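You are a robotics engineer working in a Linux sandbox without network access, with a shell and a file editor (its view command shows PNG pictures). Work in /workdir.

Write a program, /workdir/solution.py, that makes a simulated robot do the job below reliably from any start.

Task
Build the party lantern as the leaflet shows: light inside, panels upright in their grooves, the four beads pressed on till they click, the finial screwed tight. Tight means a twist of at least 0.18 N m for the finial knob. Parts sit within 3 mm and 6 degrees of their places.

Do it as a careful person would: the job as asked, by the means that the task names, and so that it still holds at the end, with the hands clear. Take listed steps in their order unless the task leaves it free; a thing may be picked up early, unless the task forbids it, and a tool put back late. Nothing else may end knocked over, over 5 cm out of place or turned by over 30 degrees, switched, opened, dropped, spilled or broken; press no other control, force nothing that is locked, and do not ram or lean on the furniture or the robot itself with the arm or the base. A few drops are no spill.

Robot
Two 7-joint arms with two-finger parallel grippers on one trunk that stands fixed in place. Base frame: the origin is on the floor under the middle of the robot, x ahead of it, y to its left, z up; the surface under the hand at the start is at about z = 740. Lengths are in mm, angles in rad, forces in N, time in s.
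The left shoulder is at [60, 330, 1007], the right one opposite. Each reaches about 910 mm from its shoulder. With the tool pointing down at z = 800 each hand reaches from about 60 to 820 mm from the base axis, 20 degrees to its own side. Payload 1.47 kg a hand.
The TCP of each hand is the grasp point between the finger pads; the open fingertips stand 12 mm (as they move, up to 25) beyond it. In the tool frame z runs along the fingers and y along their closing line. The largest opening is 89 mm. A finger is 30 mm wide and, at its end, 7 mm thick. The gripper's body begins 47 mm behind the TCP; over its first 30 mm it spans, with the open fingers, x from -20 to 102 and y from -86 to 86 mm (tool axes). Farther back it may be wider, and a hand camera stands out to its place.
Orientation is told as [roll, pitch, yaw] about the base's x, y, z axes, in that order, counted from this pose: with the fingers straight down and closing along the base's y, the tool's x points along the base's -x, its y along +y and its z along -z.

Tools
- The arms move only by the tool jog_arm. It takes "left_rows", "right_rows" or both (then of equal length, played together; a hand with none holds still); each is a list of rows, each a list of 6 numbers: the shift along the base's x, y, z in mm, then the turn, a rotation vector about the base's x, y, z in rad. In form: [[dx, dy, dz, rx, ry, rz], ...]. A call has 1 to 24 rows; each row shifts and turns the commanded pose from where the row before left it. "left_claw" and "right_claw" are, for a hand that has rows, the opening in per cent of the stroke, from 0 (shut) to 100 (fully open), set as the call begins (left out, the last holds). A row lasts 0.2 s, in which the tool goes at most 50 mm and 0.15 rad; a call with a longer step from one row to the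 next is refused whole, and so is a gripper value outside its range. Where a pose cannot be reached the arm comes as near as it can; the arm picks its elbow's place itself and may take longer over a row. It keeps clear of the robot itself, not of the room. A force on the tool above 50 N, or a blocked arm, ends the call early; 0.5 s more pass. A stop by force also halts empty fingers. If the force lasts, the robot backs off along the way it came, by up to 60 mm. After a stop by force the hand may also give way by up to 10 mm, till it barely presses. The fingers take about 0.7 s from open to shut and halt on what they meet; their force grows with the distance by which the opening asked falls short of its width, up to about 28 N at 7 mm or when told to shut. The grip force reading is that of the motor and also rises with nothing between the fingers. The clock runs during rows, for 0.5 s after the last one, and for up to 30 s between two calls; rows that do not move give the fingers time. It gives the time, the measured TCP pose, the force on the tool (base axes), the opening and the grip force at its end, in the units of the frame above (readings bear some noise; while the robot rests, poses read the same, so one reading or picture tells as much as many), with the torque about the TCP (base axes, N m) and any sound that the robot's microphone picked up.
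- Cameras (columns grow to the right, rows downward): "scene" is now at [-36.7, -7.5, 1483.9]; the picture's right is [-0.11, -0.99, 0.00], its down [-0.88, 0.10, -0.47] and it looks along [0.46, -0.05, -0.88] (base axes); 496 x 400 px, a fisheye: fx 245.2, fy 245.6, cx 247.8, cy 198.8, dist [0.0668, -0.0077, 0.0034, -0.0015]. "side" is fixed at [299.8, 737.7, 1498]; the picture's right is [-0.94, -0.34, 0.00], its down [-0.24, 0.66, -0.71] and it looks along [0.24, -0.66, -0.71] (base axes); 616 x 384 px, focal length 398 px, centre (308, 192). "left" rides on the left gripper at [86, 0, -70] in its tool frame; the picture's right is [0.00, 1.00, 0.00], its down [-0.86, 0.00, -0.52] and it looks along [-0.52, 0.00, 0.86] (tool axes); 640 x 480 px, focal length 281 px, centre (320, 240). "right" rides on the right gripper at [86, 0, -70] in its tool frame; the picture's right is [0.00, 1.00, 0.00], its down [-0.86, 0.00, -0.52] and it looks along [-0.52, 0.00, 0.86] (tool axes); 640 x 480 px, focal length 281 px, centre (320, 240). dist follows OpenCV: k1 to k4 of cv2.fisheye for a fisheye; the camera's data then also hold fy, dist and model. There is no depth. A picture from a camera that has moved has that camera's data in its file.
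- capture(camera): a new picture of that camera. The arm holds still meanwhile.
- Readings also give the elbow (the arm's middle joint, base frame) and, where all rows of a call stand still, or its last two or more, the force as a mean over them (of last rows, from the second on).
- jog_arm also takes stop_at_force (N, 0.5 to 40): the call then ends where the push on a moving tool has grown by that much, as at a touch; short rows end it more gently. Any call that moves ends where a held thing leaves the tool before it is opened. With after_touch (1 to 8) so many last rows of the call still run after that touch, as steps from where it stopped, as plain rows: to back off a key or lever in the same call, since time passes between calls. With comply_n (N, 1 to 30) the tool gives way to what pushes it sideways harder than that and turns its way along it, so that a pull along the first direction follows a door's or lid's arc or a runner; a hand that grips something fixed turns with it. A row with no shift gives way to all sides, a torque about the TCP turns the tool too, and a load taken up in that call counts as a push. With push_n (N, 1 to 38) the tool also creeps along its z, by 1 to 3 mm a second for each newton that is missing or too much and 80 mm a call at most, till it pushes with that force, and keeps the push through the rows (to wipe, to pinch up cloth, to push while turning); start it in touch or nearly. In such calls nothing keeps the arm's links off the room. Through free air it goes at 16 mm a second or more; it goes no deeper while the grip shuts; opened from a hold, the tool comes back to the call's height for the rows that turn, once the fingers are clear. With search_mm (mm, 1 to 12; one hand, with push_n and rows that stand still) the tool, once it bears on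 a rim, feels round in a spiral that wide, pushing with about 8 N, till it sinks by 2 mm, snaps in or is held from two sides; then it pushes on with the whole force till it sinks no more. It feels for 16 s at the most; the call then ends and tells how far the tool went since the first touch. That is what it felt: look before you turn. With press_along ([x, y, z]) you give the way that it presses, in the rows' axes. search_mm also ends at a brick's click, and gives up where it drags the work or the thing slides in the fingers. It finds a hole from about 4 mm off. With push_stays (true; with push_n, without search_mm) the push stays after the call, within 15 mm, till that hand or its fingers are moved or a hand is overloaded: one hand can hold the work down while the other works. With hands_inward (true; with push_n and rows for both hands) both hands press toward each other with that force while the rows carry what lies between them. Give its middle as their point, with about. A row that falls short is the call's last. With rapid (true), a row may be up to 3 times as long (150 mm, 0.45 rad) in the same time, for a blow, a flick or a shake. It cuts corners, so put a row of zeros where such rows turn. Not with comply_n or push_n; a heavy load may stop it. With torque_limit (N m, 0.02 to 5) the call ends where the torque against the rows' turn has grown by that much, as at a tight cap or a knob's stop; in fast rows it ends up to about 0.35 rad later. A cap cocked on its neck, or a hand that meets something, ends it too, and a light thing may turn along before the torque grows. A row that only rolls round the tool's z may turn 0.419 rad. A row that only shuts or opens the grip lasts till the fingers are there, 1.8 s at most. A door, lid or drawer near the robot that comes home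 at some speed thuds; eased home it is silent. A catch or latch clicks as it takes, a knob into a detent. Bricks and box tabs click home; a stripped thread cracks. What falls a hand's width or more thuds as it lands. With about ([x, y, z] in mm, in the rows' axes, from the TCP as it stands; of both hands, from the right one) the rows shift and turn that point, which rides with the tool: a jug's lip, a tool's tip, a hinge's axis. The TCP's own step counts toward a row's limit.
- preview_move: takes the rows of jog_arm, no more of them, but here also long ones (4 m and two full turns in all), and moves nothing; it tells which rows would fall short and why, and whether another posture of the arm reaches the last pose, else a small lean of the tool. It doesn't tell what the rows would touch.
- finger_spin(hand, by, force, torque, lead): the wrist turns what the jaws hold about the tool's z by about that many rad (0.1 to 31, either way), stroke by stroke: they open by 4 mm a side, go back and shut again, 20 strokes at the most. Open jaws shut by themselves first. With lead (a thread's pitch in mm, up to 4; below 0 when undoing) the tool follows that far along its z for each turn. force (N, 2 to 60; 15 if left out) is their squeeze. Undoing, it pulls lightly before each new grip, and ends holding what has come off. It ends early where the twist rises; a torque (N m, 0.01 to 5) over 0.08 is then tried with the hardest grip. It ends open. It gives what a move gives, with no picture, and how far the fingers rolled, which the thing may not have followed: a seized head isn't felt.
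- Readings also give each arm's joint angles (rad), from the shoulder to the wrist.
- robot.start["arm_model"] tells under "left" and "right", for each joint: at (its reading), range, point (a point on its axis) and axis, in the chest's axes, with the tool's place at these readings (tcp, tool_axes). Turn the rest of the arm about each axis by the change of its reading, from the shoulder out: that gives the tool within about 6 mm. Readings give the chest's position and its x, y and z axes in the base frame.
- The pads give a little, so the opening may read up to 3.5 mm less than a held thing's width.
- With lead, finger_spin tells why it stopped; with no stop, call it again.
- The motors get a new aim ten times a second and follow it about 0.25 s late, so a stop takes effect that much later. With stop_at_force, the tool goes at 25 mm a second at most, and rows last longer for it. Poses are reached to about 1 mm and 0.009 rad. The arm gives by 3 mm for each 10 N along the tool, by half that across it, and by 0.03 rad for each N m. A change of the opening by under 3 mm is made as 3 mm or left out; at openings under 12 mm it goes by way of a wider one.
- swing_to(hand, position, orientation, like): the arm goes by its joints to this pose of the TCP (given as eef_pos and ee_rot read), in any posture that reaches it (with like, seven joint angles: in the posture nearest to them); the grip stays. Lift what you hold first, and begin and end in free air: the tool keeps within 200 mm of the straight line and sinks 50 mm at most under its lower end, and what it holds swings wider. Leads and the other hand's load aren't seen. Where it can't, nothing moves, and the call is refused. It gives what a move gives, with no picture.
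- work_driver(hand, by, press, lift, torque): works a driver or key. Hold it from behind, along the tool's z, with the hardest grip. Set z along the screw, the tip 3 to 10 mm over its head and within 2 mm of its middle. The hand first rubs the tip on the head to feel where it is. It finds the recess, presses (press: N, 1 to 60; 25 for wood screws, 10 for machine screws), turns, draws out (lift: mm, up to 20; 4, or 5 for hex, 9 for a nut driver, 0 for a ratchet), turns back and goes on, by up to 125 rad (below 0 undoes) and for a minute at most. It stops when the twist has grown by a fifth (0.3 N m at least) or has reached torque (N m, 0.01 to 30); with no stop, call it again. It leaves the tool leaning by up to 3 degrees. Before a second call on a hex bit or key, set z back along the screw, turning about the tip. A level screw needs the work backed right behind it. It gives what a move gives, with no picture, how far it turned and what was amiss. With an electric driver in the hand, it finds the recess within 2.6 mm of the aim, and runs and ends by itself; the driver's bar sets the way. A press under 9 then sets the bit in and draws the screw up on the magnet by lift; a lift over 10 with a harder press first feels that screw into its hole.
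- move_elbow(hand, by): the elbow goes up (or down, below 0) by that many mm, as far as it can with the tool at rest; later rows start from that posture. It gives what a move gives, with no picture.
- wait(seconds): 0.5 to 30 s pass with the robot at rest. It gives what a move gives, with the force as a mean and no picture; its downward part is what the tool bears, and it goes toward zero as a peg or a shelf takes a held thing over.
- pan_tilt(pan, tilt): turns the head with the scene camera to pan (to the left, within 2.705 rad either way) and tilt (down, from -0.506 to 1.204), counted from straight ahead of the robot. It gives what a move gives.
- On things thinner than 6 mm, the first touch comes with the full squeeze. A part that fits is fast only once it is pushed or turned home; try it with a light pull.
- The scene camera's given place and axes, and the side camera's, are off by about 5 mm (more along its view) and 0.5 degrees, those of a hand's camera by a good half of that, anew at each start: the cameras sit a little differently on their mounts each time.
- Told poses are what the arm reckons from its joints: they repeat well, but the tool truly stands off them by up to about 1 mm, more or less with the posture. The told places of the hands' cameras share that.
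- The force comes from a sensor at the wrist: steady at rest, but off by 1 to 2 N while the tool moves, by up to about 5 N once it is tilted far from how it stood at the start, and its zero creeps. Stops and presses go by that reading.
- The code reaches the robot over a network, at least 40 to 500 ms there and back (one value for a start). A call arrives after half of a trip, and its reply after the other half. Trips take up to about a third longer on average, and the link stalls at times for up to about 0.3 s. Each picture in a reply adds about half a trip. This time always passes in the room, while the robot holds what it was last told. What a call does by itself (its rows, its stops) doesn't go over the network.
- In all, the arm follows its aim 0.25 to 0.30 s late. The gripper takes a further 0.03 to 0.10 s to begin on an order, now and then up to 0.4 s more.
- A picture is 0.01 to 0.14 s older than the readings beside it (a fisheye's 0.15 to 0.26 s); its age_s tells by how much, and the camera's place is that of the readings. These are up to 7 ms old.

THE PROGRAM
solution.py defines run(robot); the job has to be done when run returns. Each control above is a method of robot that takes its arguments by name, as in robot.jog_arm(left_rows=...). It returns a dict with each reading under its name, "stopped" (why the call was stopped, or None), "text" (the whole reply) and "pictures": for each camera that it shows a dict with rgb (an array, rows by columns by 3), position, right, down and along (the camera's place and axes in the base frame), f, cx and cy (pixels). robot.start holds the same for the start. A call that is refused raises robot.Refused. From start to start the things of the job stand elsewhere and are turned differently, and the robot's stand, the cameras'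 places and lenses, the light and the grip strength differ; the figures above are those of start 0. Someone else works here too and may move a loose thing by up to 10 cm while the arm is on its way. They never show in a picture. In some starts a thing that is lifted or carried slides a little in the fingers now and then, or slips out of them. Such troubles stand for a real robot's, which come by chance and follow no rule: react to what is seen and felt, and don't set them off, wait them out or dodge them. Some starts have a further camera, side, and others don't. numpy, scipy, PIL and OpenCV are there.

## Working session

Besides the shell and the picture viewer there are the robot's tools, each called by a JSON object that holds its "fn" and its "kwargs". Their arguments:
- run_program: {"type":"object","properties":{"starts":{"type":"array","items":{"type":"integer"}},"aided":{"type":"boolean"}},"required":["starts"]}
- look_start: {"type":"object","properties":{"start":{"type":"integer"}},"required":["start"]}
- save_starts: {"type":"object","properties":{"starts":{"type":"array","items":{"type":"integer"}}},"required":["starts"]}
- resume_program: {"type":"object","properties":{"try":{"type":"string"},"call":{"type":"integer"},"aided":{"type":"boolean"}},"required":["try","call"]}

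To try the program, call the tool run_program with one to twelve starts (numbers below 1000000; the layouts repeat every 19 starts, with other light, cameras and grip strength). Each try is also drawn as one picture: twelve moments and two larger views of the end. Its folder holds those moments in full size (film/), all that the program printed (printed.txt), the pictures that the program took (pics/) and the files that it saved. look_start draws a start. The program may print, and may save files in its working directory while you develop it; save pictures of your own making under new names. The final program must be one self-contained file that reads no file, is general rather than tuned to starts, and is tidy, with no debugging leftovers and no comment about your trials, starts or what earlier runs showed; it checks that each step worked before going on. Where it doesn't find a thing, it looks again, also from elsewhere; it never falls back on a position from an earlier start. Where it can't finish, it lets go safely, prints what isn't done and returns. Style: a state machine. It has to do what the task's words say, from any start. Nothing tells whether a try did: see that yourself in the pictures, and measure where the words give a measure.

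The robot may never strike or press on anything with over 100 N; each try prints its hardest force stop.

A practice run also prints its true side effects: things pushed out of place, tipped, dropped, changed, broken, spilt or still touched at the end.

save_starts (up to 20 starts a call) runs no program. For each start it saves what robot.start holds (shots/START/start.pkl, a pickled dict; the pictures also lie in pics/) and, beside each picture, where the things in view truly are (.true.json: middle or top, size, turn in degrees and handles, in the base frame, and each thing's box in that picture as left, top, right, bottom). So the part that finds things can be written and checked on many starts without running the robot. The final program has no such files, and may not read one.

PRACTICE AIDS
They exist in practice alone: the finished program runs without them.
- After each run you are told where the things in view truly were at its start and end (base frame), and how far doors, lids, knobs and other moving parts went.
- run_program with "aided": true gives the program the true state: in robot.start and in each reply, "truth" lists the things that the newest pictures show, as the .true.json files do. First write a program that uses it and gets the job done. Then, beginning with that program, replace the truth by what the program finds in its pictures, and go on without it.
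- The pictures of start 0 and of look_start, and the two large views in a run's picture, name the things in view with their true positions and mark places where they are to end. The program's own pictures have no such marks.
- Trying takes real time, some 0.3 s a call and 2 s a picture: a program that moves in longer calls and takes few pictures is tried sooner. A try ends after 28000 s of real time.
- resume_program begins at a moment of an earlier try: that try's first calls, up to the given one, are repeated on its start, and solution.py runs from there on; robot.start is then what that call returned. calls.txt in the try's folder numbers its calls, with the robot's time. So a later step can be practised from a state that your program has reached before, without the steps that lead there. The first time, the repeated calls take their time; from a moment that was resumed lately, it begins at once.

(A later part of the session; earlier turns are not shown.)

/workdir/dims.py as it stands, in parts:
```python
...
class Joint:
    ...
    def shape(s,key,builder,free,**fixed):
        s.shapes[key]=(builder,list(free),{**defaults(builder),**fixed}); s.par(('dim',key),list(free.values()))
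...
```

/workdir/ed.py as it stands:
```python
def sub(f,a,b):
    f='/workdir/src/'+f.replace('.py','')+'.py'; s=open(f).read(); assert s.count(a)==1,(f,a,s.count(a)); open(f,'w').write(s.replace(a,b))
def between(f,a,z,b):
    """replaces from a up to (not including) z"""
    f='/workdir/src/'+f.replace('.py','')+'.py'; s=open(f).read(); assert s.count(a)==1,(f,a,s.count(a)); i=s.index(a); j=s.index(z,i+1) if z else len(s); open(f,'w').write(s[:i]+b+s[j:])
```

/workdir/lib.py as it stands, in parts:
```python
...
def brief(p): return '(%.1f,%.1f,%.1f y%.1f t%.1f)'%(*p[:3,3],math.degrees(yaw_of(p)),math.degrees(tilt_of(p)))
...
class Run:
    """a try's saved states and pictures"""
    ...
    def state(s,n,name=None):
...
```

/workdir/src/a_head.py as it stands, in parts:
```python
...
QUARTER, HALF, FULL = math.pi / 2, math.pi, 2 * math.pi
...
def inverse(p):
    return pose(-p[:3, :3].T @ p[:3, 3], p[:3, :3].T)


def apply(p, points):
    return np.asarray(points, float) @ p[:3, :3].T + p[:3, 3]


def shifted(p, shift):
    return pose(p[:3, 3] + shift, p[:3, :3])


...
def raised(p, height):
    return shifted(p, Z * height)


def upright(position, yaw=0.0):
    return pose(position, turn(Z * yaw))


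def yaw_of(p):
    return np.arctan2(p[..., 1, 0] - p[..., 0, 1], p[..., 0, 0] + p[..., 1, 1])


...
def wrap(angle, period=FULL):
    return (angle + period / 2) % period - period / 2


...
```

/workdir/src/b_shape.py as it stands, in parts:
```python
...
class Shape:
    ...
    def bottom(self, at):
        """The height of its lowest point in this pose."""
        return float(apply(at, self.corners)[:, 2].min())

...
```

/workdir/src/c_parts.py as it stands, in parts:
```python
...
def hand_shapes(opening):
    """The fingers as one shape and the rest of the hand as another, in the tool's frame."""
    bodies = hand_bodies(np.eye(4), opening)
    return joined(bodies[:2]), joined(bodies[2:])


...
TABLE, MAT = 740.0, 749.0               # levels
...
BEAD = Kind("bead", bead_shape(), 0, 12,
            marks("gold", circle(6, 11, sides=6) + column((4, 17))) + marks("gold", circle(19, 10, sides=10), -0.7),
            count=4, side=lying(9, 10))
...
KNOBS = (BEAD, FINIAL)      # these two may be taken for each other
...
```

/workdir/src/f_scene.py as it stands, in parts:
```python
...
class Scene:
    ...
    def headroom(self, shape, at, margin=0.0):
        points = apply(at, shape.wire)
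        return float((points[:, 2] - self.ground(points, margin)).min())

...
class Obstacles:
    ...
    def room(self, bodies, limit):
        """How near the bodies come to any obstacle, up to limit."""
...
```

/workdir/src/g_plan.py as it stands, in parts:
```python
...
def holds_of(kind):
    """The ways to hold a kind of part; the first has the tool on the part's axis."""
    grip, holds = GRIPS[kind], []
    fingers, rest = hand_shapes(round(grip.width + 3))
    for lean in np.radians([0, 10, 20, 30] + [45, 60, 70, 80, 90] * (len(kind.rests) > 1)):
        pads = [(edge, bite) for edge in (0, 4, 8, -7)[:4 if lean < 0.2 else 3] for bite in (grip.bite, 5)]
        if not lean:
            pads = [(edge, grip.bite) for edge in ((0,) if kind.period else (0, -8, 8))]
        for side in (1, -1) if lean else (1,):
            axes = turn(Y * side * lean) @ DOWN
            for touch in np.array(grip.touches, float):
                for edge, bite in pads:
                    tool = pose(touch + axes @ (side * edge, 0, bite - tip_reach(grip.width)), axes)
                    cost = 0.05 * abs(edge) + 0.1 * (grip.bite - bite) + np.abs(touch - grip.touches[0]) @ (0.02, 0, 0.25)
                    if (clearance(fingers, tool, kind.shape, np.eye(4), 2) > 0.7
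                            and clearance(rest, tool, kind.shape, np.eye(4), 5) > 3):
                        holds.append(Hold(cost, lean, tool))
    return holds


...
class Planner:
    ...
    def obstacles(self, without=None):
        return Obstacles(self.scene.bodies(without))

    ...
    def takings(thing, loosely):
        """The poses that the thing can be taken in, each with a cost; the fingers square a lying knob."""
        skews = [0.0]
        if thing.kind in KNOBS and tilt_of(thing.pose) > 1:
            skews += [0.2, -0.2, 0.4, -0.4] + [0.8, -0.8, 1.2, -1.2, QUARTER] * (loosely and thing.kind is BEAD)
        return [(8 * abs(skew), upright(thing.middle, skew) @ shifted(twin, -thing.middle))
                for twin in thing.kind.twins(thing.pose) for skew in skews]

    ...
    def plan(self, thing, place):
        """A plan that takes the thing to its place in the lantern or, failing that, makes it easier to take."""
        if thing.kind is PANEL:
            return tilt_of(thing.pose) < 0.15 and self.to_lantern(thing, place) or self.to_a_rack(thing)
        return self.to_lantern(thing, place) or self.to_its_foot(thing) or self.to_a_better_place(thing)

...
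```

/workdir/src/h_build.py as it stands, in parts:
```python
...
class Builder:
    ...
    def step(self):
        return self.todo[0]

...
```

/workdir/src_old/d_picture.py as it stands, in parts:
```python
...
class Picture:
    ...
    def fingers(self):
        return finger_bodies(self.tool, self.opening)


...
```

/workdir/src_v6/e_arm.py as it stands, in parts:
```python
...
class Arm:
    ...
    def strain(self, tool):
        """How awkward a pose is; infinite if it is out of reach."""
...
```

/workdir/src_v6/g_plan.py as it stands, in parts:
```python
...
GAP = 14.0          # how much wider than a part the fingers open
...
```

```bash
cd /workdir && cat src/f_scene.py src/z_dev.py
```

```text
# ------------------------------------------------------------------ the scene

Sighting = namedtuple("Sighting", "colour kind fit")


class Thing:
    """A loose part; it is sure once its height and tilt are known well enough to take it."""

    def __init__(self, kind, at, sure):
        self.kind, self.pose, self.sure = kind, at, sure
        self.failed = []        # the arms and tool poses with which it could not be taken

    @property
    def middle(self):
        return apply(self.pose, self.kind.shape.middle)


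def grid(centre, radius, step=4.0):
    """Level points around a centre, at the mat's height."""
    offsets = np.mgrid[-radius:radius + 1:step, -radius:radius + 1:step].reshape(2, -1).T
    offsets = offsets[np.hypot(*offsets.T) <= radius]
    return np.c_[offsets + centre[:2], np.full(len(offsets), MAT)]


class Scene:
    """Where the lantern, the loose parts and the things around them are."""

    GLIMPSED, SEEN, FOUND = 0.3, 0.42, 0.5      # the support that hints at a known thing, confirms it, or a new one

    def __init__(self):
        self.base, self.mat = upright((500, 0, MAT)), None
        self.built, self.lantern = [], BASE.shape
        self.fixtures, self.loose = [], []

    def bodies(self, without=None):
        return ([(self.lantern, self.base), *self.fixtures]
                + [(thing.kind.shape, thing.pose) for thing in self.loose if thing is not without])

    def missing(self, kind):
        return kind.count > sum(item.kind is kind for item in self.built + self.loose)

    def add_to_lantern(self, step):
        self.built.append(step)
        self.lantern = joined([(BASE.shape, np.eye(4))] + [(kind.shape, place) for kind, place in self.built])

    # ---- the ground

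    def beyond_mat(self, points):
        """How far the points lie outside the mat's outline; below 0 inside."""
        if self.mat is None:
            return np.full(len(points), -np.inf)
        over = np.abs(apply(inverse(self.mat), points)[:, :2] - MAT_MIDDLE) - MAT_HALF + MAT_CORNER
        return np.linalg.norm(np.maximum(over, 0), axis=1) + np.minimum(over.max(1), 0) - MAT_CORNER

    def ground(self, points, margin=0.0):
        """The heights of the base's plate, the mat or the table under the points."""
        on_plate = np.abs(apply(inverse(self.base), points)[:, :2]).max(1) < BASE.shape.high[0] + margin
        return np.where(on_plate, MAT + PLATE, np.where(self.beyond_mat(points) < margin, MAT, TABLE))

    def headroom(self, shape, at, margin=0.0):
        points = apply(at, shape.wire)
        return float((points[:, 2] - self.ground(points, margin)).min())

    def spots(self, centre, radius):
        """Points on the ground around a centre, between the table's front edge and the leaflet."""
        spots = grid(centre, radius)
        spots[:, 2] = self.ground(spots)
        in_front = MAT_MIDDLE[0] - MAT_HALF[0] - apply(inverse(self.mat), spots)[:, 0]
        good = (self.beyond_mat(spots) < 220) & (in_front < 60)
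        for shape, at in self.fixtures:
            if shape is LEAFLET.shape:
                depth, across, _ = apply(inverse(at), spots).T
                good &= (depth < shape.low[0]) | (np.abs(across) > shape.high[1])
        return spots[good]

    def levels(self, point):
        """The heights that the ground may have under a point; near an edge there are two."""
        return {float(self.ground(point[None], margin)[0]) for margin in (-12, 12)}

    @staticmethod
    def at_rest(kind, at, level):
        """The nearest pose in which the part stands or lies on level ground."""
        middle, ups = apply(at, kind.shape.middle), []
        for rest, _ in kind.rests:
            for twin in kind.twins(at) if kind.period else [kind.twins(at)[0]]:
                ups.append((rotation_onto(twin[:3, :3] @ rest[2, :3], Z), twin))
        lean, twin = min(ups, key=lambda item: np.linalg.norm(item[0]))
        at = pose(middle, turn(lean) @ twin[:3, :3]) @ pose(-kind.shape.middle)
        return raised(at, level - kind.shape.bottom(at))

    def stands_on_mat(self, kind, at):
        return (tilt_of(at) < 0.01 and abs(at[2, 3] - MAT) < 1.5
                and self.beyond_mat(apply(at, kind.shape.corners)).max() < 0)

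    def has_room(self, shape, at):
        """Whether no known body takes up this place."""
        inner = apply(at, [centre for centre, _ in shape.balls])
        return all(clearance(shape, at, other, there, 1.0) > -3 and other.distance(apply(inverse(there), inner), 1.0) > 0
                   for other, there in self.bodies() if other not in (*HOLDERS.values(), LEAFLET.shape))

    # ---- finding and following things

    def fit_resting(self, kind, guess, pictures, others):
        """Fits a loose part, level on the ground unless the pictures speak against that."""
        free = Fit(kind.shape, guess, pictures, [5, 5, 4, 0.2, 0.2, 0.2], others)
        if 0.3 < free.support < 0.75:
            free = Fit(kind.shape, free.pose, pictures, [5, 5, 4, 0.2, 0.2, 0.2], others)
        if kind is PANEL and tilt_of(free.pose) > 0.1:
            return free
        rests = [(Fit(kind.shape, self.at_rest(kind, at, level), pictures, [4, 4, 0.3, 0.002, 0.002, 0.2], others), level)
                 for at in (guess, free.pose) for level in self.levels(apply(at, kind.shape.middle))]
        flat, level = max(rests, key=lambda item: item[0].support)
        free.support -= 0.06 + 0.1 * max(0.0, -0.7 - self.headroom(kind.shape, free.pose, -6))
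        if flat.support < free.support:
            return free
        flat.pose = self.at_rest(kind, flat.pose, level)
        return flat

    def identify(self, kind, guess, pictures, others, evidence):
        """The best fit near a guess, with how well the colours agree with it and its kind."""
        if kind not in KNOBS:
            fits = [self.fit_resting(kind, guess, pictures, others)]
            if kind is LIGHT and tilt_of(guess) > 1:
                flipped = fits[0].pose @ kind.flip
                standing = upright((fits[0].pose + flipped)[:3, 3] / 2 - Z * kind.flip[2, 3] / 2)
                fits += [self.fit_resting(kind, at, pictures, others) for at in (flipped, standing)]
            found = [Sighting(evidence.score(kind, fit.pose), kind, fit) for fit in fits]
        else:
            middle = apply(guess, kind.shape.middle)
            patches = Patches(evidence, middle)
            guesses = [(knob, patches.centred(knob.shape, at)) for knob in KNOBS for at in knob.ways_to_lie(middle)]
            guesses.sort(key=lambda item: -patches.compare(item[0].shape, item[1])[0])
            fits = [(knob, self.fit_resting(knob, at, pictures, others)) for knob, at in [(kind, guess), *guesses[:4]]]
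            found = [Sighting(patches.compare(knob.shape, fit.pose)[0], knob, fit) for knob, fit in fits]
        return max(found, key=lambda seen: seen.colour + seen.fit.support)

    def stray_panels(self, pictures, spots, thing):
        """Rough poses of the panels over the spots whose blossoms show, but for the thing's known fellows."""
        known = ([apply(self.base @ place, kind.shape.middle) for kind, place in self.built if kind is PANEL]
                 + [other.middle for other in self.loose if other.kind is PANEL and other is not thing])
        seen = [(at, apply(at, PANEL.shape.middle)) for picture in pictures for at in blossom_poses(picture)]
        return [at for at, middle in seen if TABLE - 15 < middle[2] < MAT + ROD_TOP + 30
                and np.linalg.norm((spots - middle)[:, :2], axis=1).min(initial=np.inf) < 25
                and all(np.linalg.norm(middle - other) > 18 for other in known)]

    def sightings(self, kind, pictures, spots, thing=None):
        """Parts of the kind on the spots, and where the thing was last, the surest first."""
        others = self.bodies(thing)
        evidence = Evidence(pictures, others)
        guesses = self.stray_panels(pictures, spots, thing) if kind is PANEL else []
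        if not guesses and not (kind is PANEL and thing):
            guesses = evidence.search(kind, spots, 0.35, 2 if thing else kind.count + 4)
        guesses += [thing.pose] if thing else []
        found = [self.identify(kind, guess, pictures, others, evidence) for guess in guesses]
        for g, s in zip(guesses, found): note("candidate", s.kind.name, g, s.fit.pose, s.fit.support, s.fit.count, s.colour)  #dev
        return sorted((seen for seen in found if seen.fit.support > self.SEEN and seen.colour > 0.35
                       and seen.fit.count > 20), key=lambda seen: -seen.fit.support - 0.5 * seen.colour)

    def find(self, kinds, pictures, spots):
        """Adds missing parts that the pictures show."""
        for sought in kinds:
            for _, kind, fit in self.sightings(sought, pictures, spots) if self.missing(sought) else ():
                if fit.support > self.FOUND and self.missing(kind) and self.has_room(kind.shape, fit.pose):
                    sure = fit.support > 0.65 and self.stands_on_mat(kind, fit.pose)
                    self.loose.append(Thing(kind, fit.pose, sure))
                    note("found", kind.name, fit.pose, fit.support)  #dev

    def find_lantern(self, pictures, radius, held=()):
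        """Seeks the lantern around its last place by the widest part on its top."""
        kind, place = [(BASE, np.eye(4)), *(step for step in self.built if step.kind in (FRAME, LARGE_ROOF))][-1]
        others, spots = [*self.bodies()[1:], *held], grid(self.base[:3, 3], radius) + place[:3, 3]
        fits = [Fit(self.lantern, BASE.nearest(at @ inverse(place), self.base), pictures,
                    [8, 8, 4, 0.01, 0.01, 0.1], others, reaches=(12, 8, 5, 3, 2))
                for at in Evidence(pictures, others).search(kind, spots, 0.2, 4)]
        note("find lantern", *[item for fit in fits for item in (fit.pose, fit.support)])  #dev
        best = max(fits, key=lambda fit: fit.support, default=None)
        if best is None or best.support < self.FOUND:
            return False
        self.base = upright((*best.pose[:2, 3], MAT), yaw_of(best.pose))
        return True

    def find_store(self, pictures):
        """Finds the rows of posts and panels, which also tell where the mat lies."""
        others = self.bodies()
        spots = grid(self.base[:3, 3], 420, 6.0)
        fits = [Fit(STORE.shape, guess, pictures, [6, 6, 0.5, 0.002, 0.002, 0.04], others)
                for guess in Evidence(pictures, others).search(STORE, spots, most=3)]
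        note("store", *[item for fit in fits for item in (fit.pose, fit.support)])  #dev
        best = max(fits, key=lambda fit: fit.support, default=None)
        if best is None or best.support < 0.35:
            return False
        self.mat = upright((*best.pose[:2, 3], MAT), yaw_of(best.pose))
        self.fixtures += [(HOLDERS[kind], self.mat @ place) for kind, place in STORED]
        self.loose += [Thing(kind, self.mat @ place, True) for kind, place in STORED]
        return True

    def find_leaflet(self, pictures):
        spots = grid(self.base[:3, 3], 480, 8.0) + Z * (TABLE - MAT)
        for at in Evidence(pictures, self.bodies()).search(LEAFLET, spots, 0.55, 1):
            self.fixtures.append((LEAFLET.shape, at))
            note("leaflet", at)  #dev

    def track(self, thing, picture):
        """Follows a loose part into a new picture; gives the support for it being still about there."""
        propped = thing.kind is PANEL and tilt_of(thing.pose) > 0.15
        fit = Fit(thing.kind.shape, thing.pose, [picture], [3, 3, 2 if propped else 0.4, 0.001, 0.001, 0.1],
                  self.bodies(thing))
        note("track", thing.kind.name, fit.pose, fit.support, fit.count, "moved", apart(fit.pose, thing.pose))  #dev
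        if fit.support > self.SEEN:
            thing.pose = fit.pose if propped else raised(fit.pose, thing.pose[2, 3] - fit.pose[2, 3])
        return fit.support

    def fit_held(self, kind, held, picture, carried):
        """Fits a part in the fingers; once carried it may have slid there, and a long one may have swung."""
        tool, others, long = picture.tool, self.bodies(), kind in LONG

        def fitted(guess, swing):
            spread = [1, 0.4, 1, 0.004, swing if long else 1e-4, 0.004]
            return Fit(kind.shape, guess, [picture], spread, others, tool[:3, :3], (5, 4, 3, 2))

        still = fitted(tool @ held, 0.005)
        note("held", inverse(tool) @ still.pose, still.support, still.level_support, still.count)  #dev
        if not carried or still.support + still.level_support > 1.45:
            return still
        slips = np.mgrid[-3:3.1, -10:40, -0.48:0.49:0.015] if long else np.mgrid[-1:1.1, -4:13, 0:1]
        slips = slips.reshape(3, -1).T      # across, down and swing
        pivot = tool @ pose(Z * (tip_reach(picture.opening) - 10))
        poses = np.tile(pivot, (len(slips), 1, 1))
        poses[:, :3, :3] = tool[:3, :3] @ Rotation.from_rotvec(slips[:, 2:] * Y).as_matrix()
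        poses[:, :3, 3] += slips[:, :2] @ (unit(np.cross(tool[:3, 1], Z)), -Z)
        poses = poses @ inverse(pivot) @ tool @ held
        scores = level_scores(picture, kind.shape, still.pose, [*others, *picture.hand()], poses)
        upward = 0.04 * np.maximum(-slips[:, 1], 0)
        scores -= np.abs(slips) @ (0.02, 0.003, 0.25) + upward
        fits = [(0.0, still)]
        for straight in [True] * 3 + [False] * 12 * long:
            index = np.where(straight & (np.abs(slips[:, 2]) > 1e-6), -2, scores).argmax()
            doubt = upward[index] + (0.12 if straight else 0.22)
            fits.append((doubt, fitted(poses[index], 0.005 if straight else 0.02)))
            scores[(np.abs(slips - slips[index]) < (4, 2.5, 0.03)).all(1)] = -1
        best = max(fits, key=lambda item: item[1].support + item[1].level_support - item[0])[1]
        if best is not still: note("slid", inverse(tool) @ best.pose, best.support, best.level_support, best.count)  #dev
        return best

    def racks(self):
        return [at for shape, at in self.fixtures if shape is HOLDERS[PANEL]]

    def track_rack(self, near, picture, held):
        """Measures the rack that is nearest to a pose; gives the move from its old pose to the new one."""
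        rack = min(self.racks(), key=lambda at: apart(at, near))
        others = [body for body in self.bodies() if body[1] is not rack]
        fit = Fit(HOLDERS[PANEL], rack, [picture], [2, 2, 0.5, 0.002, 0.002, 0.02], [*others, *held], reaches=(4, 3, 2))
        note("rack", rack, fit.pose, fit.support, fit.count)  #dev
        if fit.support < self.SEEN:
            return np.eye(4)
        moved = upright((*fit.pose[:2, 3], MAT), yaw_of(fit.pose)) @ inverse(rack)
        rack[:] = moved @ rack
        return moved

    def track_lantern(self, pictures, held=()):
        guess = upright((*self.base[:2, 3], MAT), yaw_of(self.base))
        fit = Fit(self.lantern, guess, pictures, [2, 2, 0.6, 0.002, 0.002, 0.02], [*self.bodies()[1:], *held],
                  reaches=(6, 4, 3, 2))
        note("lantern", fit.pose, fit.support, fit.count)  #dev
        if fit.support > self.SEEN:
            self.base = fit.pose
        return fit.support > self.SEEN


class Obstacles:
    """Bodies to keep clear of."""

    def __init__(self, bodies):
        self.bodies = bodies
        corners = [apply(at, shape.corners) for shape, at in bodies]
        self.lows, self.highs = np.array([c.min(0) for c in corners]), np.array([c.max(0) for c in corners])

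    def room(self, bodies, limit):
        """How near the bodies come to any obstacle, up to limit."""
        least = limit
        for shape, at in bodies:
            corners = apply(at, shape.corners)
            near = ((self.lows < corners.max(0) + limit) & (self.highs > corners.min(0) - limit)).all(1)
            for index in np.flatnonzero(near):
                least = min(least, clearance(shape, at, *self.bodies[index], limit))
        return least


# ---- development only
import pickle as _pk, time as _tm, io as _io, os as _os, base64 as _b64, traceback as _tb
_LOG = open('log.txt', 'w', buffering=1)
_KINDS = {k.name: k for k in (BASE, LIGHT, POST, PANEL, FRAME, BEAD, LARGE_ROOF, SMALL_ROOF, FINIAL, STORE, LEAFLET)}
_SHAPES = {'s:' + n: k.shape for n, k in _KINDS.items()}
_SHAPES.update({'h:' + k.name: s for k, s in HOLDERS.items()})
def _fmt(a):
    if isinstance(a, np.ndarray) and a.shape == (4, 4):
        ax = a[:3, :3] @ DOWN if a[2, 2] < -0.3 else a[:3, :3]
        return '(%.1f,%.1f,%.1f y%.1f t%.1f)' % (*a[:3, 3], math.degrees(yaw_of(ax)), math.degrees(tilt_of(ax)))
    if isinstance(a, np.ndarray): return '[' + ' '.join('%.3g' % v if abs(v) < 1 else '%.1f' % v for v in a.round(3)) + ']'
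    if isinstance(a, (float, np.floating)): return '%.2f' % a
    return str(a)
def note(*a): print('    ', *map(_fmt, a), file=_LOG)
class _P(_pk.Pickler):
    def persistent_id(s, o):
        if isinstance(o, Kind): return 'k:' + o.name
        if isinstance(o, _Robot): return 'robot'
        if isinstance(o, Shape):
            for n, x in _SHAPES.items():
                if x is o: return n
            return 'lantern'
        if isinstance(o, Picture): return 'none'
        if isinstance(o, type) and globals().get(o.__name__) is o and o is not Counter: return 'c:' + o.__name__
class _U(_pk.Unpickler):
    def persistent_load(s, i): return globals()[i[2:]] if i[:2] == 'c:' else _KINDS[i[2:]] if i[:2] == 'k:' else s.robot if i == 'robot' else _SHAPES.get(i)
_STATES = {}
def mark(b):
    r = b.robot
    print('==', b.state, 'call', r.n, 'clock %.0f' % r.clock, 'real %.0f' % (_tm.time() - r.t0), 'cpu %.0f' % _tm.process_time(), b.todo[0].kind.name if b.todo else '', len(b.todo), 'tries', b.tries, file=_LOG)
    f = _io.BytesIO(); _P(f).dump(b); _STATES[(r.n, b.state)] = f.getvalue(); _pk.dump(_STATES, open('states.pkl', 'wb'))
    if STOP(b): raise SystemExit
class _Robot:
    def __init__(s, r, n=0): s.r, s.start, s.Refused, s.n, s.clock, s.t0, s.keys, s.seen = r, r.start, r.Refused, n, 0, _tm.time(), set(r.start), {}
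    def __getattr__(s, name):
        def call(**k):
            s.n += 1
            args = {a: (_fmt(np.sum(v, 0)) + 'x%d' % len(v) if a.endswith('rows') else _fmt(v)) for a, v in k.items()}
            line = '%d %s %s' % (s.n, name, ' '.join('%s=%s' % kv for kv in args.items()))
            try: r = getattr(s.r, name)(**k)
            except Exception as e:
                print(line, 'REFUSED', e, file=_LOG); raise
            h = 'left' if 'left_rows' in k or k.get('hand') == 'left' else 'right'
            if name == 'preview_move': line += ' -> ' + r['text'][:300].replace('\n', ' ')
            elif h + '_eef_pos' in r:
                s.clock = r['clock']
                line += ' -> t%.1f %s %s F%s T%s o%.1f j7 %s' % (s.clock, _fmt(np.array(r[h + '_eef_pos'])), _fmt(np.array(r[h + '_ee_rot'])), _fmt(np.array(r[h + '_wrist_force'])), _fmt(np.array(r[h + '_ft_torque'])), r[h + '_opening'], ','.join('%.2f' % v for v in r[h + '_joint angles']))
                if r.get('stopped'): line += ' STOP ' + r['stopped'][:70]
                extra = [l for l in r['text'].split('\n') if l.strip() and not l.startswith(('clock', 'left_', 'right_', 'chest', 'head pan', 'stopped'))]
                if extra: line += ' TEXT ' + ' / '.join(extra)[:500]
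                new = {a: r[a] for a in r if a not in s.keys and a not in ('stopped', 'truth', 'text', 'pictures')}
                if new: line += ' KEYS ' + str(new)[:300]
            print(line, file=_LOG)
            if name == 'capture' and r.get('truth'):
                T = r['truth']; T = T.get('things', T) if isinstance(T, dict) else T
                rows = ['%s %s y%.1f t%.1f' % (t['name'], t.get('centre'), t.get('yaw', 0), t.get('tilt', 0)) for t in T]
                fresh = [x for x in rows if x not in s.seen]; s.seen.update(dict.fromkeys(rows))
                if fresh: print('     TRUTH', ' | '.join(fresh), file=_LOG)
            return r
        return call
def run(robot):
    if RESUME:
        options = []
        for n, data in RESUME:
            r = _Robot(robot, n); u = _U(_io.BytesIO(_b64.b64decode(data))); u.robot = r; b = u.load()
            options.append((sum(np.linalg.norm(a.tool[:3, 3] - robot.start[a.side + '_eef_pos']) for a in b.arms), b))
        b = min(options, key=lambda o: o[0])[1]
        built, b.scene.built, b.scene.lantern = b.scene.built, [], BASE.shape
        for st in built: b.scene.add_to_lantern(st)
        PATCH(b)
    else: b = Builder(_Robot(robot))
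    try: b.run()
    except SystemExit: print('stopped for development')
    except Exception:
        _tb.print_exc(file=_LOG); print(_tb.format_exc()[-700:])
```

```bash
cd /workdir && cat src/e_arm.py
```

```text
# ------------------------------------------------------------------ the arms

class Trouble(Exception):
    """Something did not go as planned."""


def camera_of(shot):
    left, _, right = np.linalg.svd(np.c_[shot["right"], shot["down"], shot["along"]])
    return pose(shot["position"], left @ right)


def lean_of(tool):
    """The turn that takes straight down to the tool's z."""
    return rotation_onto(-Z, tool[:3, 2])


class Arm:
    """One arm with its gripper and camera.  tool is the measured pose and aim the commanded one."""

    WRIST, OFFSET, UPPER, LOWER = 247.0, 76.0, 298.0, 351.0     # lengths of its links
    FOLDED, SPAN = 145.0, 644.0                                 # from the shoulder to the forearm's end
    EASY = (0.05, -0.72, -0.44, 2.23, -0.28, 1.58)              # its joints when parked, but for the last
    PACE, SPIN = 45.0, 0.14                                     # the longest row
    GRAIN = np.array([0.55] * 3 + [0.006] * 3)                  # how nearly a pose can be reached

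    def __init__(self, robot, side):
        self.robot, self.side, self.sign = robot, side, 1 if side == "left" else -1
        self.shoulder = np.array([60.0, 330.0 * self.sign, 1007.0])
        self.load, self.clicked = [], False     # load: the held shape, with its pose in the tool's frame
        self.mount = MOUNT
        told = camera_of(robot.start["pictures"][side]) @ inverse(MOUNT)
        self.offset = told[:3, 3] - robot.start[f"{side}_eef_pos"]      # from the readings to the camera's places
        self.read(robot.start)
        self.aim = self.tool

    def read(self, reply):
        axes = Rotation.from_euler("xyz", reply[f"{self.side}_ee_rot"]).as_matrix() @ DOWN
        self.tool = pose(reply[f"{self.side}_eef_pos"] + self.offset, axes)
        self.opening = float(reply[f"{self.side}_opening"])
        self.force = np.array(reply[f"{self.side}_wrist_force"], float)
        self.torque = np.array(reply[f"{self.side}_ft_torque"], float)
        first, *_, last = self.sign * np.array(reply[f"{self.side}_joint angles"])
        self.twist = last + wrap(self.twist_of(self.tool) - last)
        self.wound = abs(first + self.bearing(self.tool)) > 1.6     # the shoulder creeps round from move to move
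        self.stopped, self.text = reply.get("stopped"), reply.get("text", "")
        self.listen(reply)

    def listen(self, reply):
        self.clicked |= any(sound in str(reply.get("heard")) for sound in ("snap", "click"))

    def picture(self, shot):
        return Picture(shot, camera_of(shot) @ inverse(MOUNT), self.mount, self.opening)

    def look(self):
        reply = self.robot.capture(camera=self.side)
        picture = self.picture(reply["pictures"][self.side])
        self.listen(reply)
        self.offset = self.offset + 0.2 * np.clip(picture.tool[:3, 3] - self.tool[:3, 3], -0.5, 0.5)
        self.tool = picture.tool
        return picture

    # ---- what the arm can reach

    def pivot(self, tool):
        """Where the forearm ends, counted from the shoulder."""
        axis = tool[:3, 2]
        wrist = tool[:3, 3] - self.WRIST * axis - self.shoulder
        return wrist - self.OFFSET * unit(wrist - (wrist @ axis) * axis)

    def span(self, tool):
        return float(np.linalg.norm(self.pivot(tool)))

    def forearm(self, tool):
        """The forearm's pose, with the elbow up."""
        pivot = self.pivot(tool)
        span = np.linalg.norm(pivot)
        bend = math.acos(np.clip((span ** 2 + self.LOWER ** 2 - self.UPPER ** 2) / (2 * span * self.LOWER), -1, 1))
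        along = turn(unit(np.cross(-pivot, Z)) * bend) @ -pivot
        return pose(self.shoulder + pivot, turn(rotation_onto(Z, along)))

    def bearing(self, tool):
        x, y, _ = tool[:3, 3] - self.WRIST * tool[:3, 2] - self.shoulder
        return math.atan2(y, x)

    def twist_of(self, tool):
        """The roll of the wrist, 0 with the camera away from the shoulder; it ends short of a half turn."""
        return wrap(yaw_of(tool[:3, :3] @ DOWN) - self.bearing(tool) - HALF)

    def posed(self, position, twist, lean=np.zeros(3)):
        yaw = twist + HALF + self.bearing(pose(position, turn(lean) @ DOWN))
        return pose(position, turn(lean) @ turn(Z * yaw) @ DOWN)

    def parking(self):
        """A pose out of the way."""
        return self.posed(np.array([300.0, 500.0 * self.sign, 1090.0]), np.clip(self.twist, -2, 2))

    def within_reach(self, tool):
        """The pose, drawn in toward the shoulder as far as need be."""
        for _ in range(100):
            if self.span(tool) <= self.SPAN:
                break
            tool = shifted(tool, -4 * heading(self.bearing(tool)))
        return tool

    def strain(self, tool):
        """How awkward a pose is; infinite if it is out of reach."""
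        span, twist = self.span(tool), self.twist_of(tool)
        if not self.FOLDED < span <= self.SPAN:
            return math.inf
        return float(2 * ramp(span, 590, self.SPAN) ** 2 + 2 * ramp(span, 220, 100) + 4 * ramp(abs(twist), 2.0, 3.0)
                     + 0.15 * abs(twist - self.twist) + 3 * np.linalg.norm(lean_of(tool))
                     + 8 * ramp(-self.sign * tool[1, 3], 80, 480))

    def sweep(self, start, goal, twist, count=None):
        """Poses from start, where the wrist has this twist, to goal, without rolling through its stop."""
        first = np.r_[start[:3, 3], twist + wrap(self.twist_of(start) - twist), lean_of(start)]
        change = np.r_[goal[:3, 3], self.twist_of(goal), lean_of(goal)] - first
        if count is None:
            roll = change[3] + wrap(self.bearing(goal) - self.bearing(start))
            angle = np.linalg.norm(np.r_[roll, change[4:]])
            count = math.ceil(max(np.linalg.norm(change[:3]) / self.PACE, angle / self.SPIN, 0.9) * 1.1)
        return [self.posed(v[:3], v[3], v[4:]) for v in first + np.arange(1, count + 1)[:, None] / count * change]

    def can_follow(self, way):
        rows = [step_between(a, b).tolist() for a, b in zip([self.aim, *way], way)]
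        return "fall short" not in self.robot.preview_move(**{f"{self.side}_rows": rows})["text"]

    # ---- moving

    def jog(self, rows, opening=None, **options):
        if opening is not None:
            options[f"{self.side}_claw"] = min(100.0, 100.0 * opening / STROKE)
        self.read(self.robot.jog_arm(**{f"{self.side}_rows": [list(map(float, row)) for row in rows]}, **options))
        for row in rows:
            self.aim = nudged(self.aim, row)
        off = step_between(self.aim, self.tool)
        self.aim = nudged(self.aim, off * (np.abs(off) > 3 * self.GRAIN))
        if self.stopped or "push_n" in options:
            self.aim = self.tool

    def follow(self, way, opening=None, **options):
        """Takes the tool through the poses; a repeated pose is a pause.  Gives whether it was stopped."""
        rows = []
        for a, b in zip([self.aim, *way], way):
            step = step_between(a, b)
            count = math.ceil(max(np.linalg.norm(step[:3]) / 49, np.linalg.norm(step[3:]) / 0.148, 0.9))
            rows += [step / count] * count
        for first in range(0, len(rows), 24):
            self.jog(rows[first:first + 24], opening, **options)
            if self.stopped:
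                return True
        return False

    def move(self, way, opening=None):
        """Follows a way through free air and makes sure of its last pose."""
        for part in (way, way[-1:]):
            if self.follow(part, opening):
                raise Trouble(f"the {self.side} arm was stopped: {self.stopped}")
            distance, angle = gap_between(self.tool, way[-1])
            if distance < 2.5 and angle < 0.02:
                return
        if distance > 6 or angle > 0.06:
            raise Trouble(f"the {self.side} arm fell short of its pose")

    def swing_to_parking(self):
        """Goes to the parking pose by the joints, which undoes what they have crept."""
        goal = self.parking()
        self.read(self.robot.swing_to(hand=self.side, position=goal[:3, 3].tolist(),
                                      orientation=[0.0, 0.0, float(yaw_of(goal[:3, :3] @ DOWN))],
                                      like=[*self.EASY, float(self.sign * self.twist_of(goal) + 0.33)]))
        self.aim = self.tool

    def rise(self, opening=None):
        """Lifts the hand off the work."""
        goal = self.within_reach(raised(self.aim, 55))
        self.follow([raised(self.aim, 15), goal], opening)
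        if gap_between(self.tool, goal)[0] > 4:         # a push leaves the aim deeper than the tool
            self.follow([goal])

    def settle(self, held, goal, slack):
        """Trims the tool's pose till the held part is at the goal."""
        for _ in range(4):
            error = step_between(self.tool @ held, goal)
            error *= np.abs(error) > self.GRAIN * (1, 1, 3, 1, 1, 1) * slack
            if not error.any():
                return
            self.follow([nudged(self.aim @ held, error) @ inverse(held)])

    def lower(self, depth, force, careful=()):
        """Goes straight down till it touches, slowly at the end and around the careful depths."""
        depths, done = [], 0.0
        while done < depth:
            ahead = min(d - done for d in (*careful, depth) if d + 4 > done)
            done = min(depth, done + np.clip(ahead - 6, 2, 40))
            depths.append(done)
        return self.follow([raised(self.aim, -d) for d in depths], stop_at_force=force)

    def creep(self, depth, force):
        """Goes straight down till it touches, so slowly that it hardly presses harder than that."""
        return self.follow([raised(self.aim, -d) for d in np.arange(1, max(depth, 1) + 1)], stop_at_force=force)

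    def press(self, force, seconds, **options):
        """Pushes straight down with this force."""
        self.jog(np.zeros((round(seconds / 0.2), 6)), push_n=force, press_along=[0, 0, -1], **options)

    def set_fingers(self, opening):
        self.jog(np.zeros((1, 6)), opening)

    def spin(self, angle, **options):
        self.read(self.robot.finger_spin(hand=self.side, by=angle, **options))
        self.aim = self.tool
```

```bash
cd /workdir && cat > t18.py <<'EOF'
from lib import *
import lib
class Fake:
    def preview_move(s,**k): return {'text':'ok'}
r=Run('019_start57'); b=r.state(383,'choose'); pl=b.planner; pl.hand_over_to=lambda a:None
for arm in b.arms: arm.robot=Fake()
th=[t for t in b.scene.loose if t.kind is BEAD][0]; print(brief(th.pose),th.middle,brief(b.scene.base))
sc=b.scene
print('bead in base',apply(inverse(sc.base),th.middle), (inverse(sc.base)@th.pose)[:3,2])
print([(round(math.degrees(h.lean)),h.tool[:3,3].round(1).tolist()) for h in holds_of(BEAD)])
width=18; obstacles=pl.obstacles(th)
(fingers, rest), shut = hand_shapes(round(width + GAP)), hand_shapes(round(width))[0]
rows=[]
for hold in holds_of(BEAD):
    for cost,twin in pl.takings(th,True):
        tool=twin@hold.tool
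        if tool[2,2]<-0.4 and abs(twin[2,1])<0.6 and fingers.bottom(tool)>TABLE-1:
            way=[raised(tool,h) for h in (0,15,35,70)]
            rows.append((round(math.degrees(hold.lean)),round(cost,1),round(math.degrees(math.acos(-tool[2,2]))),round(sc.headroom(shut,tool,1.5),1),round(sc.headroom(fingers,tool,1.5),1),round(sc.headroom(rest,tool,3),1),round(obstacles.room([(fingers,at) for at in way],7),1),round(obstacles.room([(rest,at) for at in way],15),1),[round(a.strain(tool),1) for a in b.arms]))
print(len(rows))
rows.sort(key=lambda r:-min(r[3],r[4],r[5]-5,r[6],r[7]-3.4))
for x in rows[:25]: print(x)
EOF
python3 t18.py
```

```text
(490.9,221.2,758.0 y66.0 t90.0) [495.09 230.66 758.  ] (543.7,141.3,748.9 y1.8 t0.0)
bead in base [-45.86  90.85   9.16] [0.44 0.9  0.  ]
[(0, [0.0, 0.0, 27.5]), (0, [8.0, 0.0, 27.5]), (0, [-8.0, 0.0, 27.5]), (10, [3.1, 0.0, 27.2]), (10, [3.5, 0.0, 29.2]), (10, [-0.8, 0.0, 27.9]), (10, [-0.5, 0.0, 29.9]), (10, [-4.8, 0.0, 28.6]), (10, [-4.4, 0.0, 30.5]), (10, [10.0, 0.0, 26.0]), (10, [10.4, 0.0, 27.9]), (10, [-3.1, 0.0, 27.2]), (10, [-3.5, 0.0, 29.2]), (10, [0.8, 0.0, 27.9]), (10, [0.5, 0.0, 29.9]), (10, [4.8, 0.0, 28.6]), (10, [4.4, 0.0, 30.5]), (10, [-10.0, 0.0, 26.0]), (10, [-10.4, 0.0, 27.9]), (20, [6.1, 0.0, 26.4]), (20, [6.8, 0.0, 28.3]), (20, [2.4, 0.0, 27.7]), (20, [3.1, 0.0, 29.6]), (20, [-1.4, 0.0, 29.1]), (20, [-0.7, 0.0, 31.0]), (20, [-6.1, 0.0, 26.4]), (20, [-6.8, 0.0, 28.3]), (20, [-2.4, 0.0, 27.7]), (20, [-3.1, 0.0, 29.6]), (20, [1.4, 0.0, 29.1]), (20, [0.7, 0.0, 31.0]), (30, [9.0, 0.0, 25.1]), (30, [10.0, 0.0, 26.8]), (30, [5.5, 0.0, 27.1]), (30, [6.5, 0.0, 28.8]), (30, [2.1, 0.0, 29.1]), (30, [3.1, 0.0, 30.8]), (30, [-9.0, 0.0, 25.1]), (30, [-10.0, 0.0, 26.8]), (30, [-5.5, 0.0, 27.1]), (30, [-6.5, 0.0, 28.8]), (30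, [-2.1, 0.0, 29.1]), (30, [-3.1, 0.0, 30.8]), (45, [12.7, 0.0, 22.2]), (45, [14.1, 0.0, 23.6]), (45, [9.9, 0.0, 25.0]), (45, [11.3, 0.0, 26.4]), (45, [7.0, 0.0, 27.9]), (45, [8.5, 0.0, 29.3]), (45, [-12.7, 0.0, 22.2]), (45, [-14.1, 0.0, 23.6]), (45, [-9.9, 0.0, 25.0]), (45, [-11.3, 0.0, 26.4]), (45, [-7.0, 0.0, 27.9]), (45, [-8.5, 0.0, 29.3]), (60, [15.6, 0.0, 18.5]), (60, [17.3, 0.0, 19.5]), (60, [13.6, 0.0, 21.9]), (60, [15.3, 0.0, 22.9]), (60, [11.6, 0.0, 25.4]), (60, [13.3, 0.0, 26.4]), (60, [-15.6, 0.0, 18.5]), (60, [-17.3, 0.0, 19.5]), (60, [-13.6, 0.0, 21.9]), (60, [-15.3, 0.0, 22.9]), (60, [-11.6, 0.0, 25.4]), (60, [-13.3, 0.0, 26.4]), (70, [16.9, 0.0, 15.6]), (70, [18.8, 0.0, 16.3]), (70, [15.5, 0.0, 19.4]), (70, [17.4, 0.0, 20.1]), (70, [14.1, 0.0, 23.2]), (70, [16.0, 0.0, 23.8]), (70, [-16.9, 0.0, 15.6]), (70, [-18.8, 0.0, 16.3]), (70, [-15.5, 0.0, 19.4]), (70, [-17.4, 0.0, 20.1]), (70, [-14.1, 0.0, 23.2]), (70, [-16.0, 0.0, 23.8]), (80, [17.7, 0.0, 12.6]), (80, [19.7, 0.0, 13.0]), (80, [17.0, 0.0, 16.6]), (80, [19.0, 0.0, 16.9]), (80, [16.3, 0.0, 20.5]), (80, [18.3, 0.0, 20.8]), (80, [-17.7, 0.0, 12.6]), (80, [-19.7, 0.0, 13.0]), (80, [-17.0, 0.0, 16.6]), (80, [-19.0, 0.0, 16.9]), (80, [-16.3, 0.0, 20.5]), (80, [-18.3, 0.0, 20.8]), (90, [18.0, 0.0, 9.5]), (90, [20.0, 0.0, 9.5]), (90, [18.0, 0.0, 13.5]), (90, [20.0, 0.0, 13.5]), (90, [18.0, 0.0, 17.5]), (90, [20.0, 0.0, 17.5]), (90, [-18.0, 0.0, 9.5]), (90, [-20.0, 0.0, 9.5]), (90, [-18.0, 0.0, 13.5]), (90, [-20.0, 0.0, 13.5]), (90, [-18.0, 0.0, 17.5]), (90, [-20.0, 0.0, 17.5])]
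1840
(70, 3.2, 20, -1.7, -1.3, 39.2, np.float64(2.0), np.float64(1.5), [1.3, inf])
(70, 1.6, 20, -3.1, -2.7, 37.9, np.float64(1.5), np.float64(1.7), [1.3, inf])
(70, 3.2, 20, -3.1, -2.7, 37.9, np.float64(5.8), np.float64(4.5), [1.3, inf])
(60, 3.2, 30, -4.2, -3.8, 32.6, np.float64(2.4), np.float64(14.8), [1.8, inf])
(45, 3.2, 45, -4.5, -4.2, 1.2, np.float64(0.8), np.float64(1.6), [2.6, inf])
(45, 3.2, 45, -4.5, -4.2, 25.6, np.float64(0.8), np.float64(8.6), [2.6, inf])
(70, 3.2, 20, -5.0, -4.6, 36.0, np.float64(5.1), np.float64(3.8), [1.3, inf])
(80, 1.6, 18, -3.4, -5.0, 33.2, np.float64(1.7), np.float64(-0.7), [1.2, inf])
(30, 3.2, 60, -6.1, -5.9, 9.6, np.float64(3.0), np.float64(-2.0), [3.4, inf])
(60, 1.6, 30, -6.2, -5.8, 30.6, np.float64(1.6), np.float64(11.2), [1.8, inf])
(60, 3.2, 30, -6.2, -5.8, 30.6, np.float64(5.9), np.float64(12.7), [1.8, inf])
(30, 1.6, 60, -6.1, -5.9, 9.6, np.float64(-0.9), np.float64(-3.3), [3.6, inf])
(90, 0.0, 30, -3.7, -6.8, 25.2, np.float64(-1.0), np.float64(-0.1), [1.8, 5.6])
(90, 1.6, 30, -3.7, -6.8, 25.2, np.float64(2.2), np.float64(0.7), [1.8, 4.9])
(90, 3.2, 30, -3.7, -6.8, 25.2, np.float64(5.9), np.float64(-2.6), [1.9, 4.8])
(90, 0.0, 30, -3.7, -6.8, 25.2, np.float64(-1.0), np.float64(-0.1), [1.8, 10.1])
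(90, 1.6, 30, -3.7, -6.8, 25.2, np.float64(2.2), np.float64(0.7), [1.8, 8.9])
(90, 3.2, 30, -3.7, -6.8, 25.2, np.float64(5.9), np.float64(-2.6), [1.7, 8.0])
(70, 3.2, 25, -5.3, -6.9, 28.9, np.float64(2.1), np.float64(2.6), [1.6, inf])
(70, 3.2, 25, -5.3, -6.9, 28.9, np.float64(2.0), np.float64(0.0), [1.6, inf])
(30, 3.2, 60, -7.1, -6.9, 8.6, np.float64(1.2), np.float64(-2.4), [3.4, inf])
(45, 3.2, 45, -7.2, -6.9, -1.6, np.float64(3.6), np.float64(1.4), [2.6, inf])
(45, 3.2, 45, -7.2, -6.9, 22.8, np.float64(3.6), np.float64(9.4), [2.6, inf])
(60, 1.6, 33, -5.9, -7.4, 25.0, np.float64(-2.9), np.float64(14.3), [2.0, inf])
(60, 6.4, 33, -7.0, -7.4, 25.0, np.float64(-3.5), np.float64(7.4), [2.1, inf])
```

```bash
cd /workdir && python3 - <<'EOF'
from ed import *
sub('g_plan','''        pads = [(edge, bite) for edge in (0, 4, 8, -7)[:4 if lean < 0.2 else 3] for bite in (grip.bite, 5)]
''','''        pads = itertools.product((0, 4, 8, -7)[:4 if lean < 0.2 else 3], (grip.bite, 5, 2.5)[:3 if kind in KNOBS else 2])
        pads = list(pads)
''')
sub('g_plan','''                    cost = 0.05 * abs(edge) + 0.1 * (grip.bite - bite) + np.abs(touch - grip.touches[0]) @ (0.02, 0, 0.25)
''','''                    cost = (0.05 * abs(edge) + 0.1 * (grip.bite - bite) + 4 * (bite < 5)
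                            + np.abs(touch - grip.touches[0]) @ (0.02, 0, 0.25))
''')
EOF
cat > t28.py <<'EOF'
from lib import *
import lib,sys
class Fake:
    def preview_move(s,**k): return {'text':'ok'}
lib.note=lambda *a: print('   ',*[brief(x) if isinstance(x,np.ndarray) and x.shape==(4,4) else round(x,2) if isinstance(x,float) else x for x in a])
r=Run('019_start57'); b=r.state(383,'choose'); pl=b.planner; pl.hand_over_to=lambda a:None
for arm in b.arms: arm.robot=Fake()
th=[t for t in b.scene.loose if t.kind is BEAD][0]; print(brief(th.pose),th.middle,brief(b.scene.base))
t=time.time(); p=pl.plan(th,b.step.place); print(time.time()-t,p and (p.seats,p.hold.cost,p.pick.cost))
lib.note=lambda *a:None
rng=np.random.default_rng(1); res=[]
for i in range(int(sys.argv[1])):
    side=rng.integers(4); yaw=rng.uniform(0,6.3); rest=int(i%4>0); at=upright((0,rng.uniform(-70,70),0),yaw)@BEAD.rests[rest][0]
    gap=rng.uniform(0,8); at=shifted(at,X*(75+gap-apply(at,BEAD.shape.corners)[:,0].min()))
    th.pose=upright((*b.scene.base[:2,3],MAT),yaw_of(b.scene.base)+side*QUARTER)@at
    t=time.time(); p=pl.plan(th,b.step.place); print(side,rest,round(math.degrees(wrap(yaw,FULL))),round(gap,1),'%.1fs'%(time.time()-t),p and (p.seats,round(p.hold.lean,2),round(p.hold.cost,1),round(p.pick.cost,1)))
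EOF
python3 t28.py 16
```

```text
(490.9,221.2,758.0 y66.0 t90.0) [495.09 230.66 758.  ] (543.7,141.3,748.9 y1.8 t0.0)
6.840059995651245 None
1 0 -17 7.6 7.7s (False, np.float64(1.05), np.float64(0.6), np.float64(0.0))
2 1 113 6.6 6.3s None
1 1 -162 6.0 5.5s None
1 1 -166 6.3 6.1s None
0 0 164 3.2 9.4s None
1 1 73 6.0 6.8s None
0 1 175 7.7 5.8s None
1 1 -98 2.2 6.7s None
2 0 -10 0.9 9.2s None
0 1 -135 4.9 5.8s None
3 1 14 3.7 8.7s None
3 1 23 6.8 6.5s (False, np.float64(1.22), np.float64(4.6), np.float64(3.2))
0 0 94 4.1 6.9s None
2 1 -176 1.2 7.3s None
2 1 -113 1.5 6.3s None
3 1 -70 0.7 7.7s None
```

```bash
cd /workdir && cat t20.py | head -30; python3 t20.py | tail -30 | cut -c1-220; cat mkdrops.py; cat x_drops.py | cut -c1-200 | head -60
```

```text
import glob,re
for f in sorted(glob.glob('runs/0*/log.txt')):
    L=open(f).read().split('\n'); st=None; t0=None
    for i,l in enumerate(L):
        if l.startswith('=='): st=l.split(); 
        if 'left_claw=0.00' in l or 'right_claw=0.00' in l:
            m=re.search(r'-> t([\d.]+)',l)
            if m: t0=float(m[1])
        if 'left the tool' in l and 'jog_arm' in l:
            m=re.search(r'-> t([\d.]+) (\[.*?\])',l)
            print(f.split('/')[1],st[1],' '.join(st[10:-3]),'after %.1f s'%(float(m[1])-t0),m[2],re.search(r'row \d+',l)[0],re.search(r'x\d+',l)[0])
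011_start10 carry panel after 7.3 s [572.4 205.3 1014.9] row 13 x24
011_start11 grasp post after 3.0 s [539.2 152.7 903.1] row 1 x1
011_start13 carry top frame after 4.6 s [640.5 -169.8 949.1] row 4 x16
011_start13 grasp top frame after 2.1 s [640.6 -172.7 802.5] row 2 x2
011_start16 grasp top frame after 2.9 s [676.1 -75.6 820.5] row 1 x1
011_start8 grasp small roof after 2.3 s [622.8 -334.6 807.5] row 2 x2
014_start28 grasp small roof after 1.6 s [597.2 -337.5 815.7] row 2 x2
014_start30 carry bead after 9.8 s [318.7 28.1 834.0] row 5 x5
014_start31 carry large roof after 5.9 s [448.2 -83.0 1012.6] row 7 x13
014_start32 carry bead after 5.8 s [466.5 83.4 955.8] row 10 x10
017_start26 relocate top frame after 11.8 s [402.5 149.1 1089.0] row 9 x19
017_start35 carry top frame after 4.6 s [656.3 -93.5 945.5] row 6 x24
017_start48 carry bead after 9.1 s [682.8 -150.7 972.7] row 24 x24
018_start14 carry panel after 3.4 s [350.3 311.6 925.8] row 1 x24
018_start9 seat panel after 36.0 s [438.4 -0.7 933.6] row 1 x5
019_start57 carry bead after 5.9 s [585.7 218.9 945.3] row 10 x11
019_start61 carry finial after 7.7 s [527.6 -284.0 1052.6] row 18 x24
019_start73 carry panel after 6.9 s [580.5 163.8 1012.5] row 16 x18
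import pickle,numpy as np,sys
rng=np.random.default_rng(int(sys.argv[1])); D={}
for i,s in enumerate(map(int,sys.argv[2:])):
    k=tuple(int(round(v)) for v in pickle.load(open(f'shots/{s}/start.pkl','rb'))['left_eef_pos'])
    if i<4: steps=[0,rng.integers(1,3),rng.integers(3,5),5+i]
    else: steps=[x for x in (rng.integers(0,5),9,rng.integers(10,12),rng.integers(12,14),14,15,16) if rng.random()<.65]
    D[k]={int(x):round(float(rng.uniform(.05,1)),2) for x in steps}; print(s,D[k])
open('x_drops.py','w').write('DROPS=%r\n'%D+'''
_carry,_search=Builder.carry,Builder.search
def carry(self):
    if not hasattr(self,'drops'):
        p=np.array(self.robot.start['left_eef_pos']); self.drops=dict(DROPS[min(DROPS,key=lambda k:np.linalg.norm(p-k))])
    f=self.drops.pop(len(STEPS)-len(self.todo),None) if self.plan.seats else None
    if f is None: return _carry(self)
    arm=self.plan.arm; hover=raised(self.goal(),self.plan.put.lift)@inverse(self.held)
    way=self.planner.route(arm,arm.within_reach(raised(hover,16)),arm.opening); n=int(f*(len(way)-1))
    rows=[]
    for a,b in zip([arm.aim,*way],way):
        st=step_between(a,b); c=math.ceil(max(np.linalg.norm(st[:3])/49,np.linalg.norm(st[3:])/0.148,0.9)); rows+=[st/c]*c
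    n=min(int(f*len(rows)),len(rows)-1)
    for i in range(0,n,24): arm.jog(rows[i:min(n,i+24)])
    note('FORCED DROP',self.thing.kind.name,f,arm.tool@self.held)
    arm.jog(rows[n:n+3],self.width+10); arm.set_fingers(0)
    raise Trouble('forced drop')
def search(self):
    try: return _search(self)
    except Trouble as t:
        note('LOST',t)
        if self.step.kind not in (LIGHT,BEAD): raise SystemExit
        st=self.todo.pop(0); self.scene.add_to_lantern(st); self.tries,self.thing=0,None
        return 'choose'
Builder.carry,Builder.search=carry,search
''')
DROPS={(359, 292, 1094): {0: 0.95, 1: 0.19, 4: 0.95, 5: 0.35}, (395, 241, 1048): {0: 0.84, 2: 0.44, 3: 0.57, 6: 0.08}, (406, 223, 1033): {0: 0.56, 2: 0.36, 4: 0.8, 7: 0.34}, (415, 206, 1037): {0: 0.18

_carry,_search=Builder.carry,Builder.search
def carry(self):
    if not hasattr(self,'drops'):
        p=np.array(self.robot.start['left_eef_pos']); self.drops=dict(DROPS[min(DROPS,key=lambda k:np.linalg.norm(p-k))])
    f=self.drops.pop(len(STEPS)-len(self.todo),None) if self.plan.seats else None
    if f is None: return _carry(self)
    arm=self.plan.arm; hover=raised(self.goal(),self.plan.put.lift)@inverse(self.held)
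    way=self.planner.route(arm,arm.within_reach(raised(hover,16)),arm.opening); n=int(f*(len(way)-1))
    rows=[]
    for a,b in zip([arm.aim,*way],way):
        st=step_between(a,b); c=math.ceil(max(np.linalg.norm(st[:3])/49,np.linalg.norm(st[3:])/0.148,0.9)); rows+=[st/c]*c
    n=min(int(f*len(rows)),len(rows)-1)
    for i in range(0,n,24): arm.jog(rows[i:min(n,i+24)])
    note('FORCED DROP',self.thing.kind.name,f,arm.tool@self.held)
    arm.jog(rows[n:n+3],self.width+10); arm.set_fingers(0)
    raise Trouble('forced drop')
def search(self):
    try: return _search(self)
    except Trouble as t:
        note('LOST',t)
        if self.step.kind not in (LIGHT,BEAD): raise SystemExit
        st=self.todo.pop(0); self.scene.add_to_lantern(st); self.tries,self.thing=0,None
        return 'choose'
Builder.carry,Builder.search=carry,search
```

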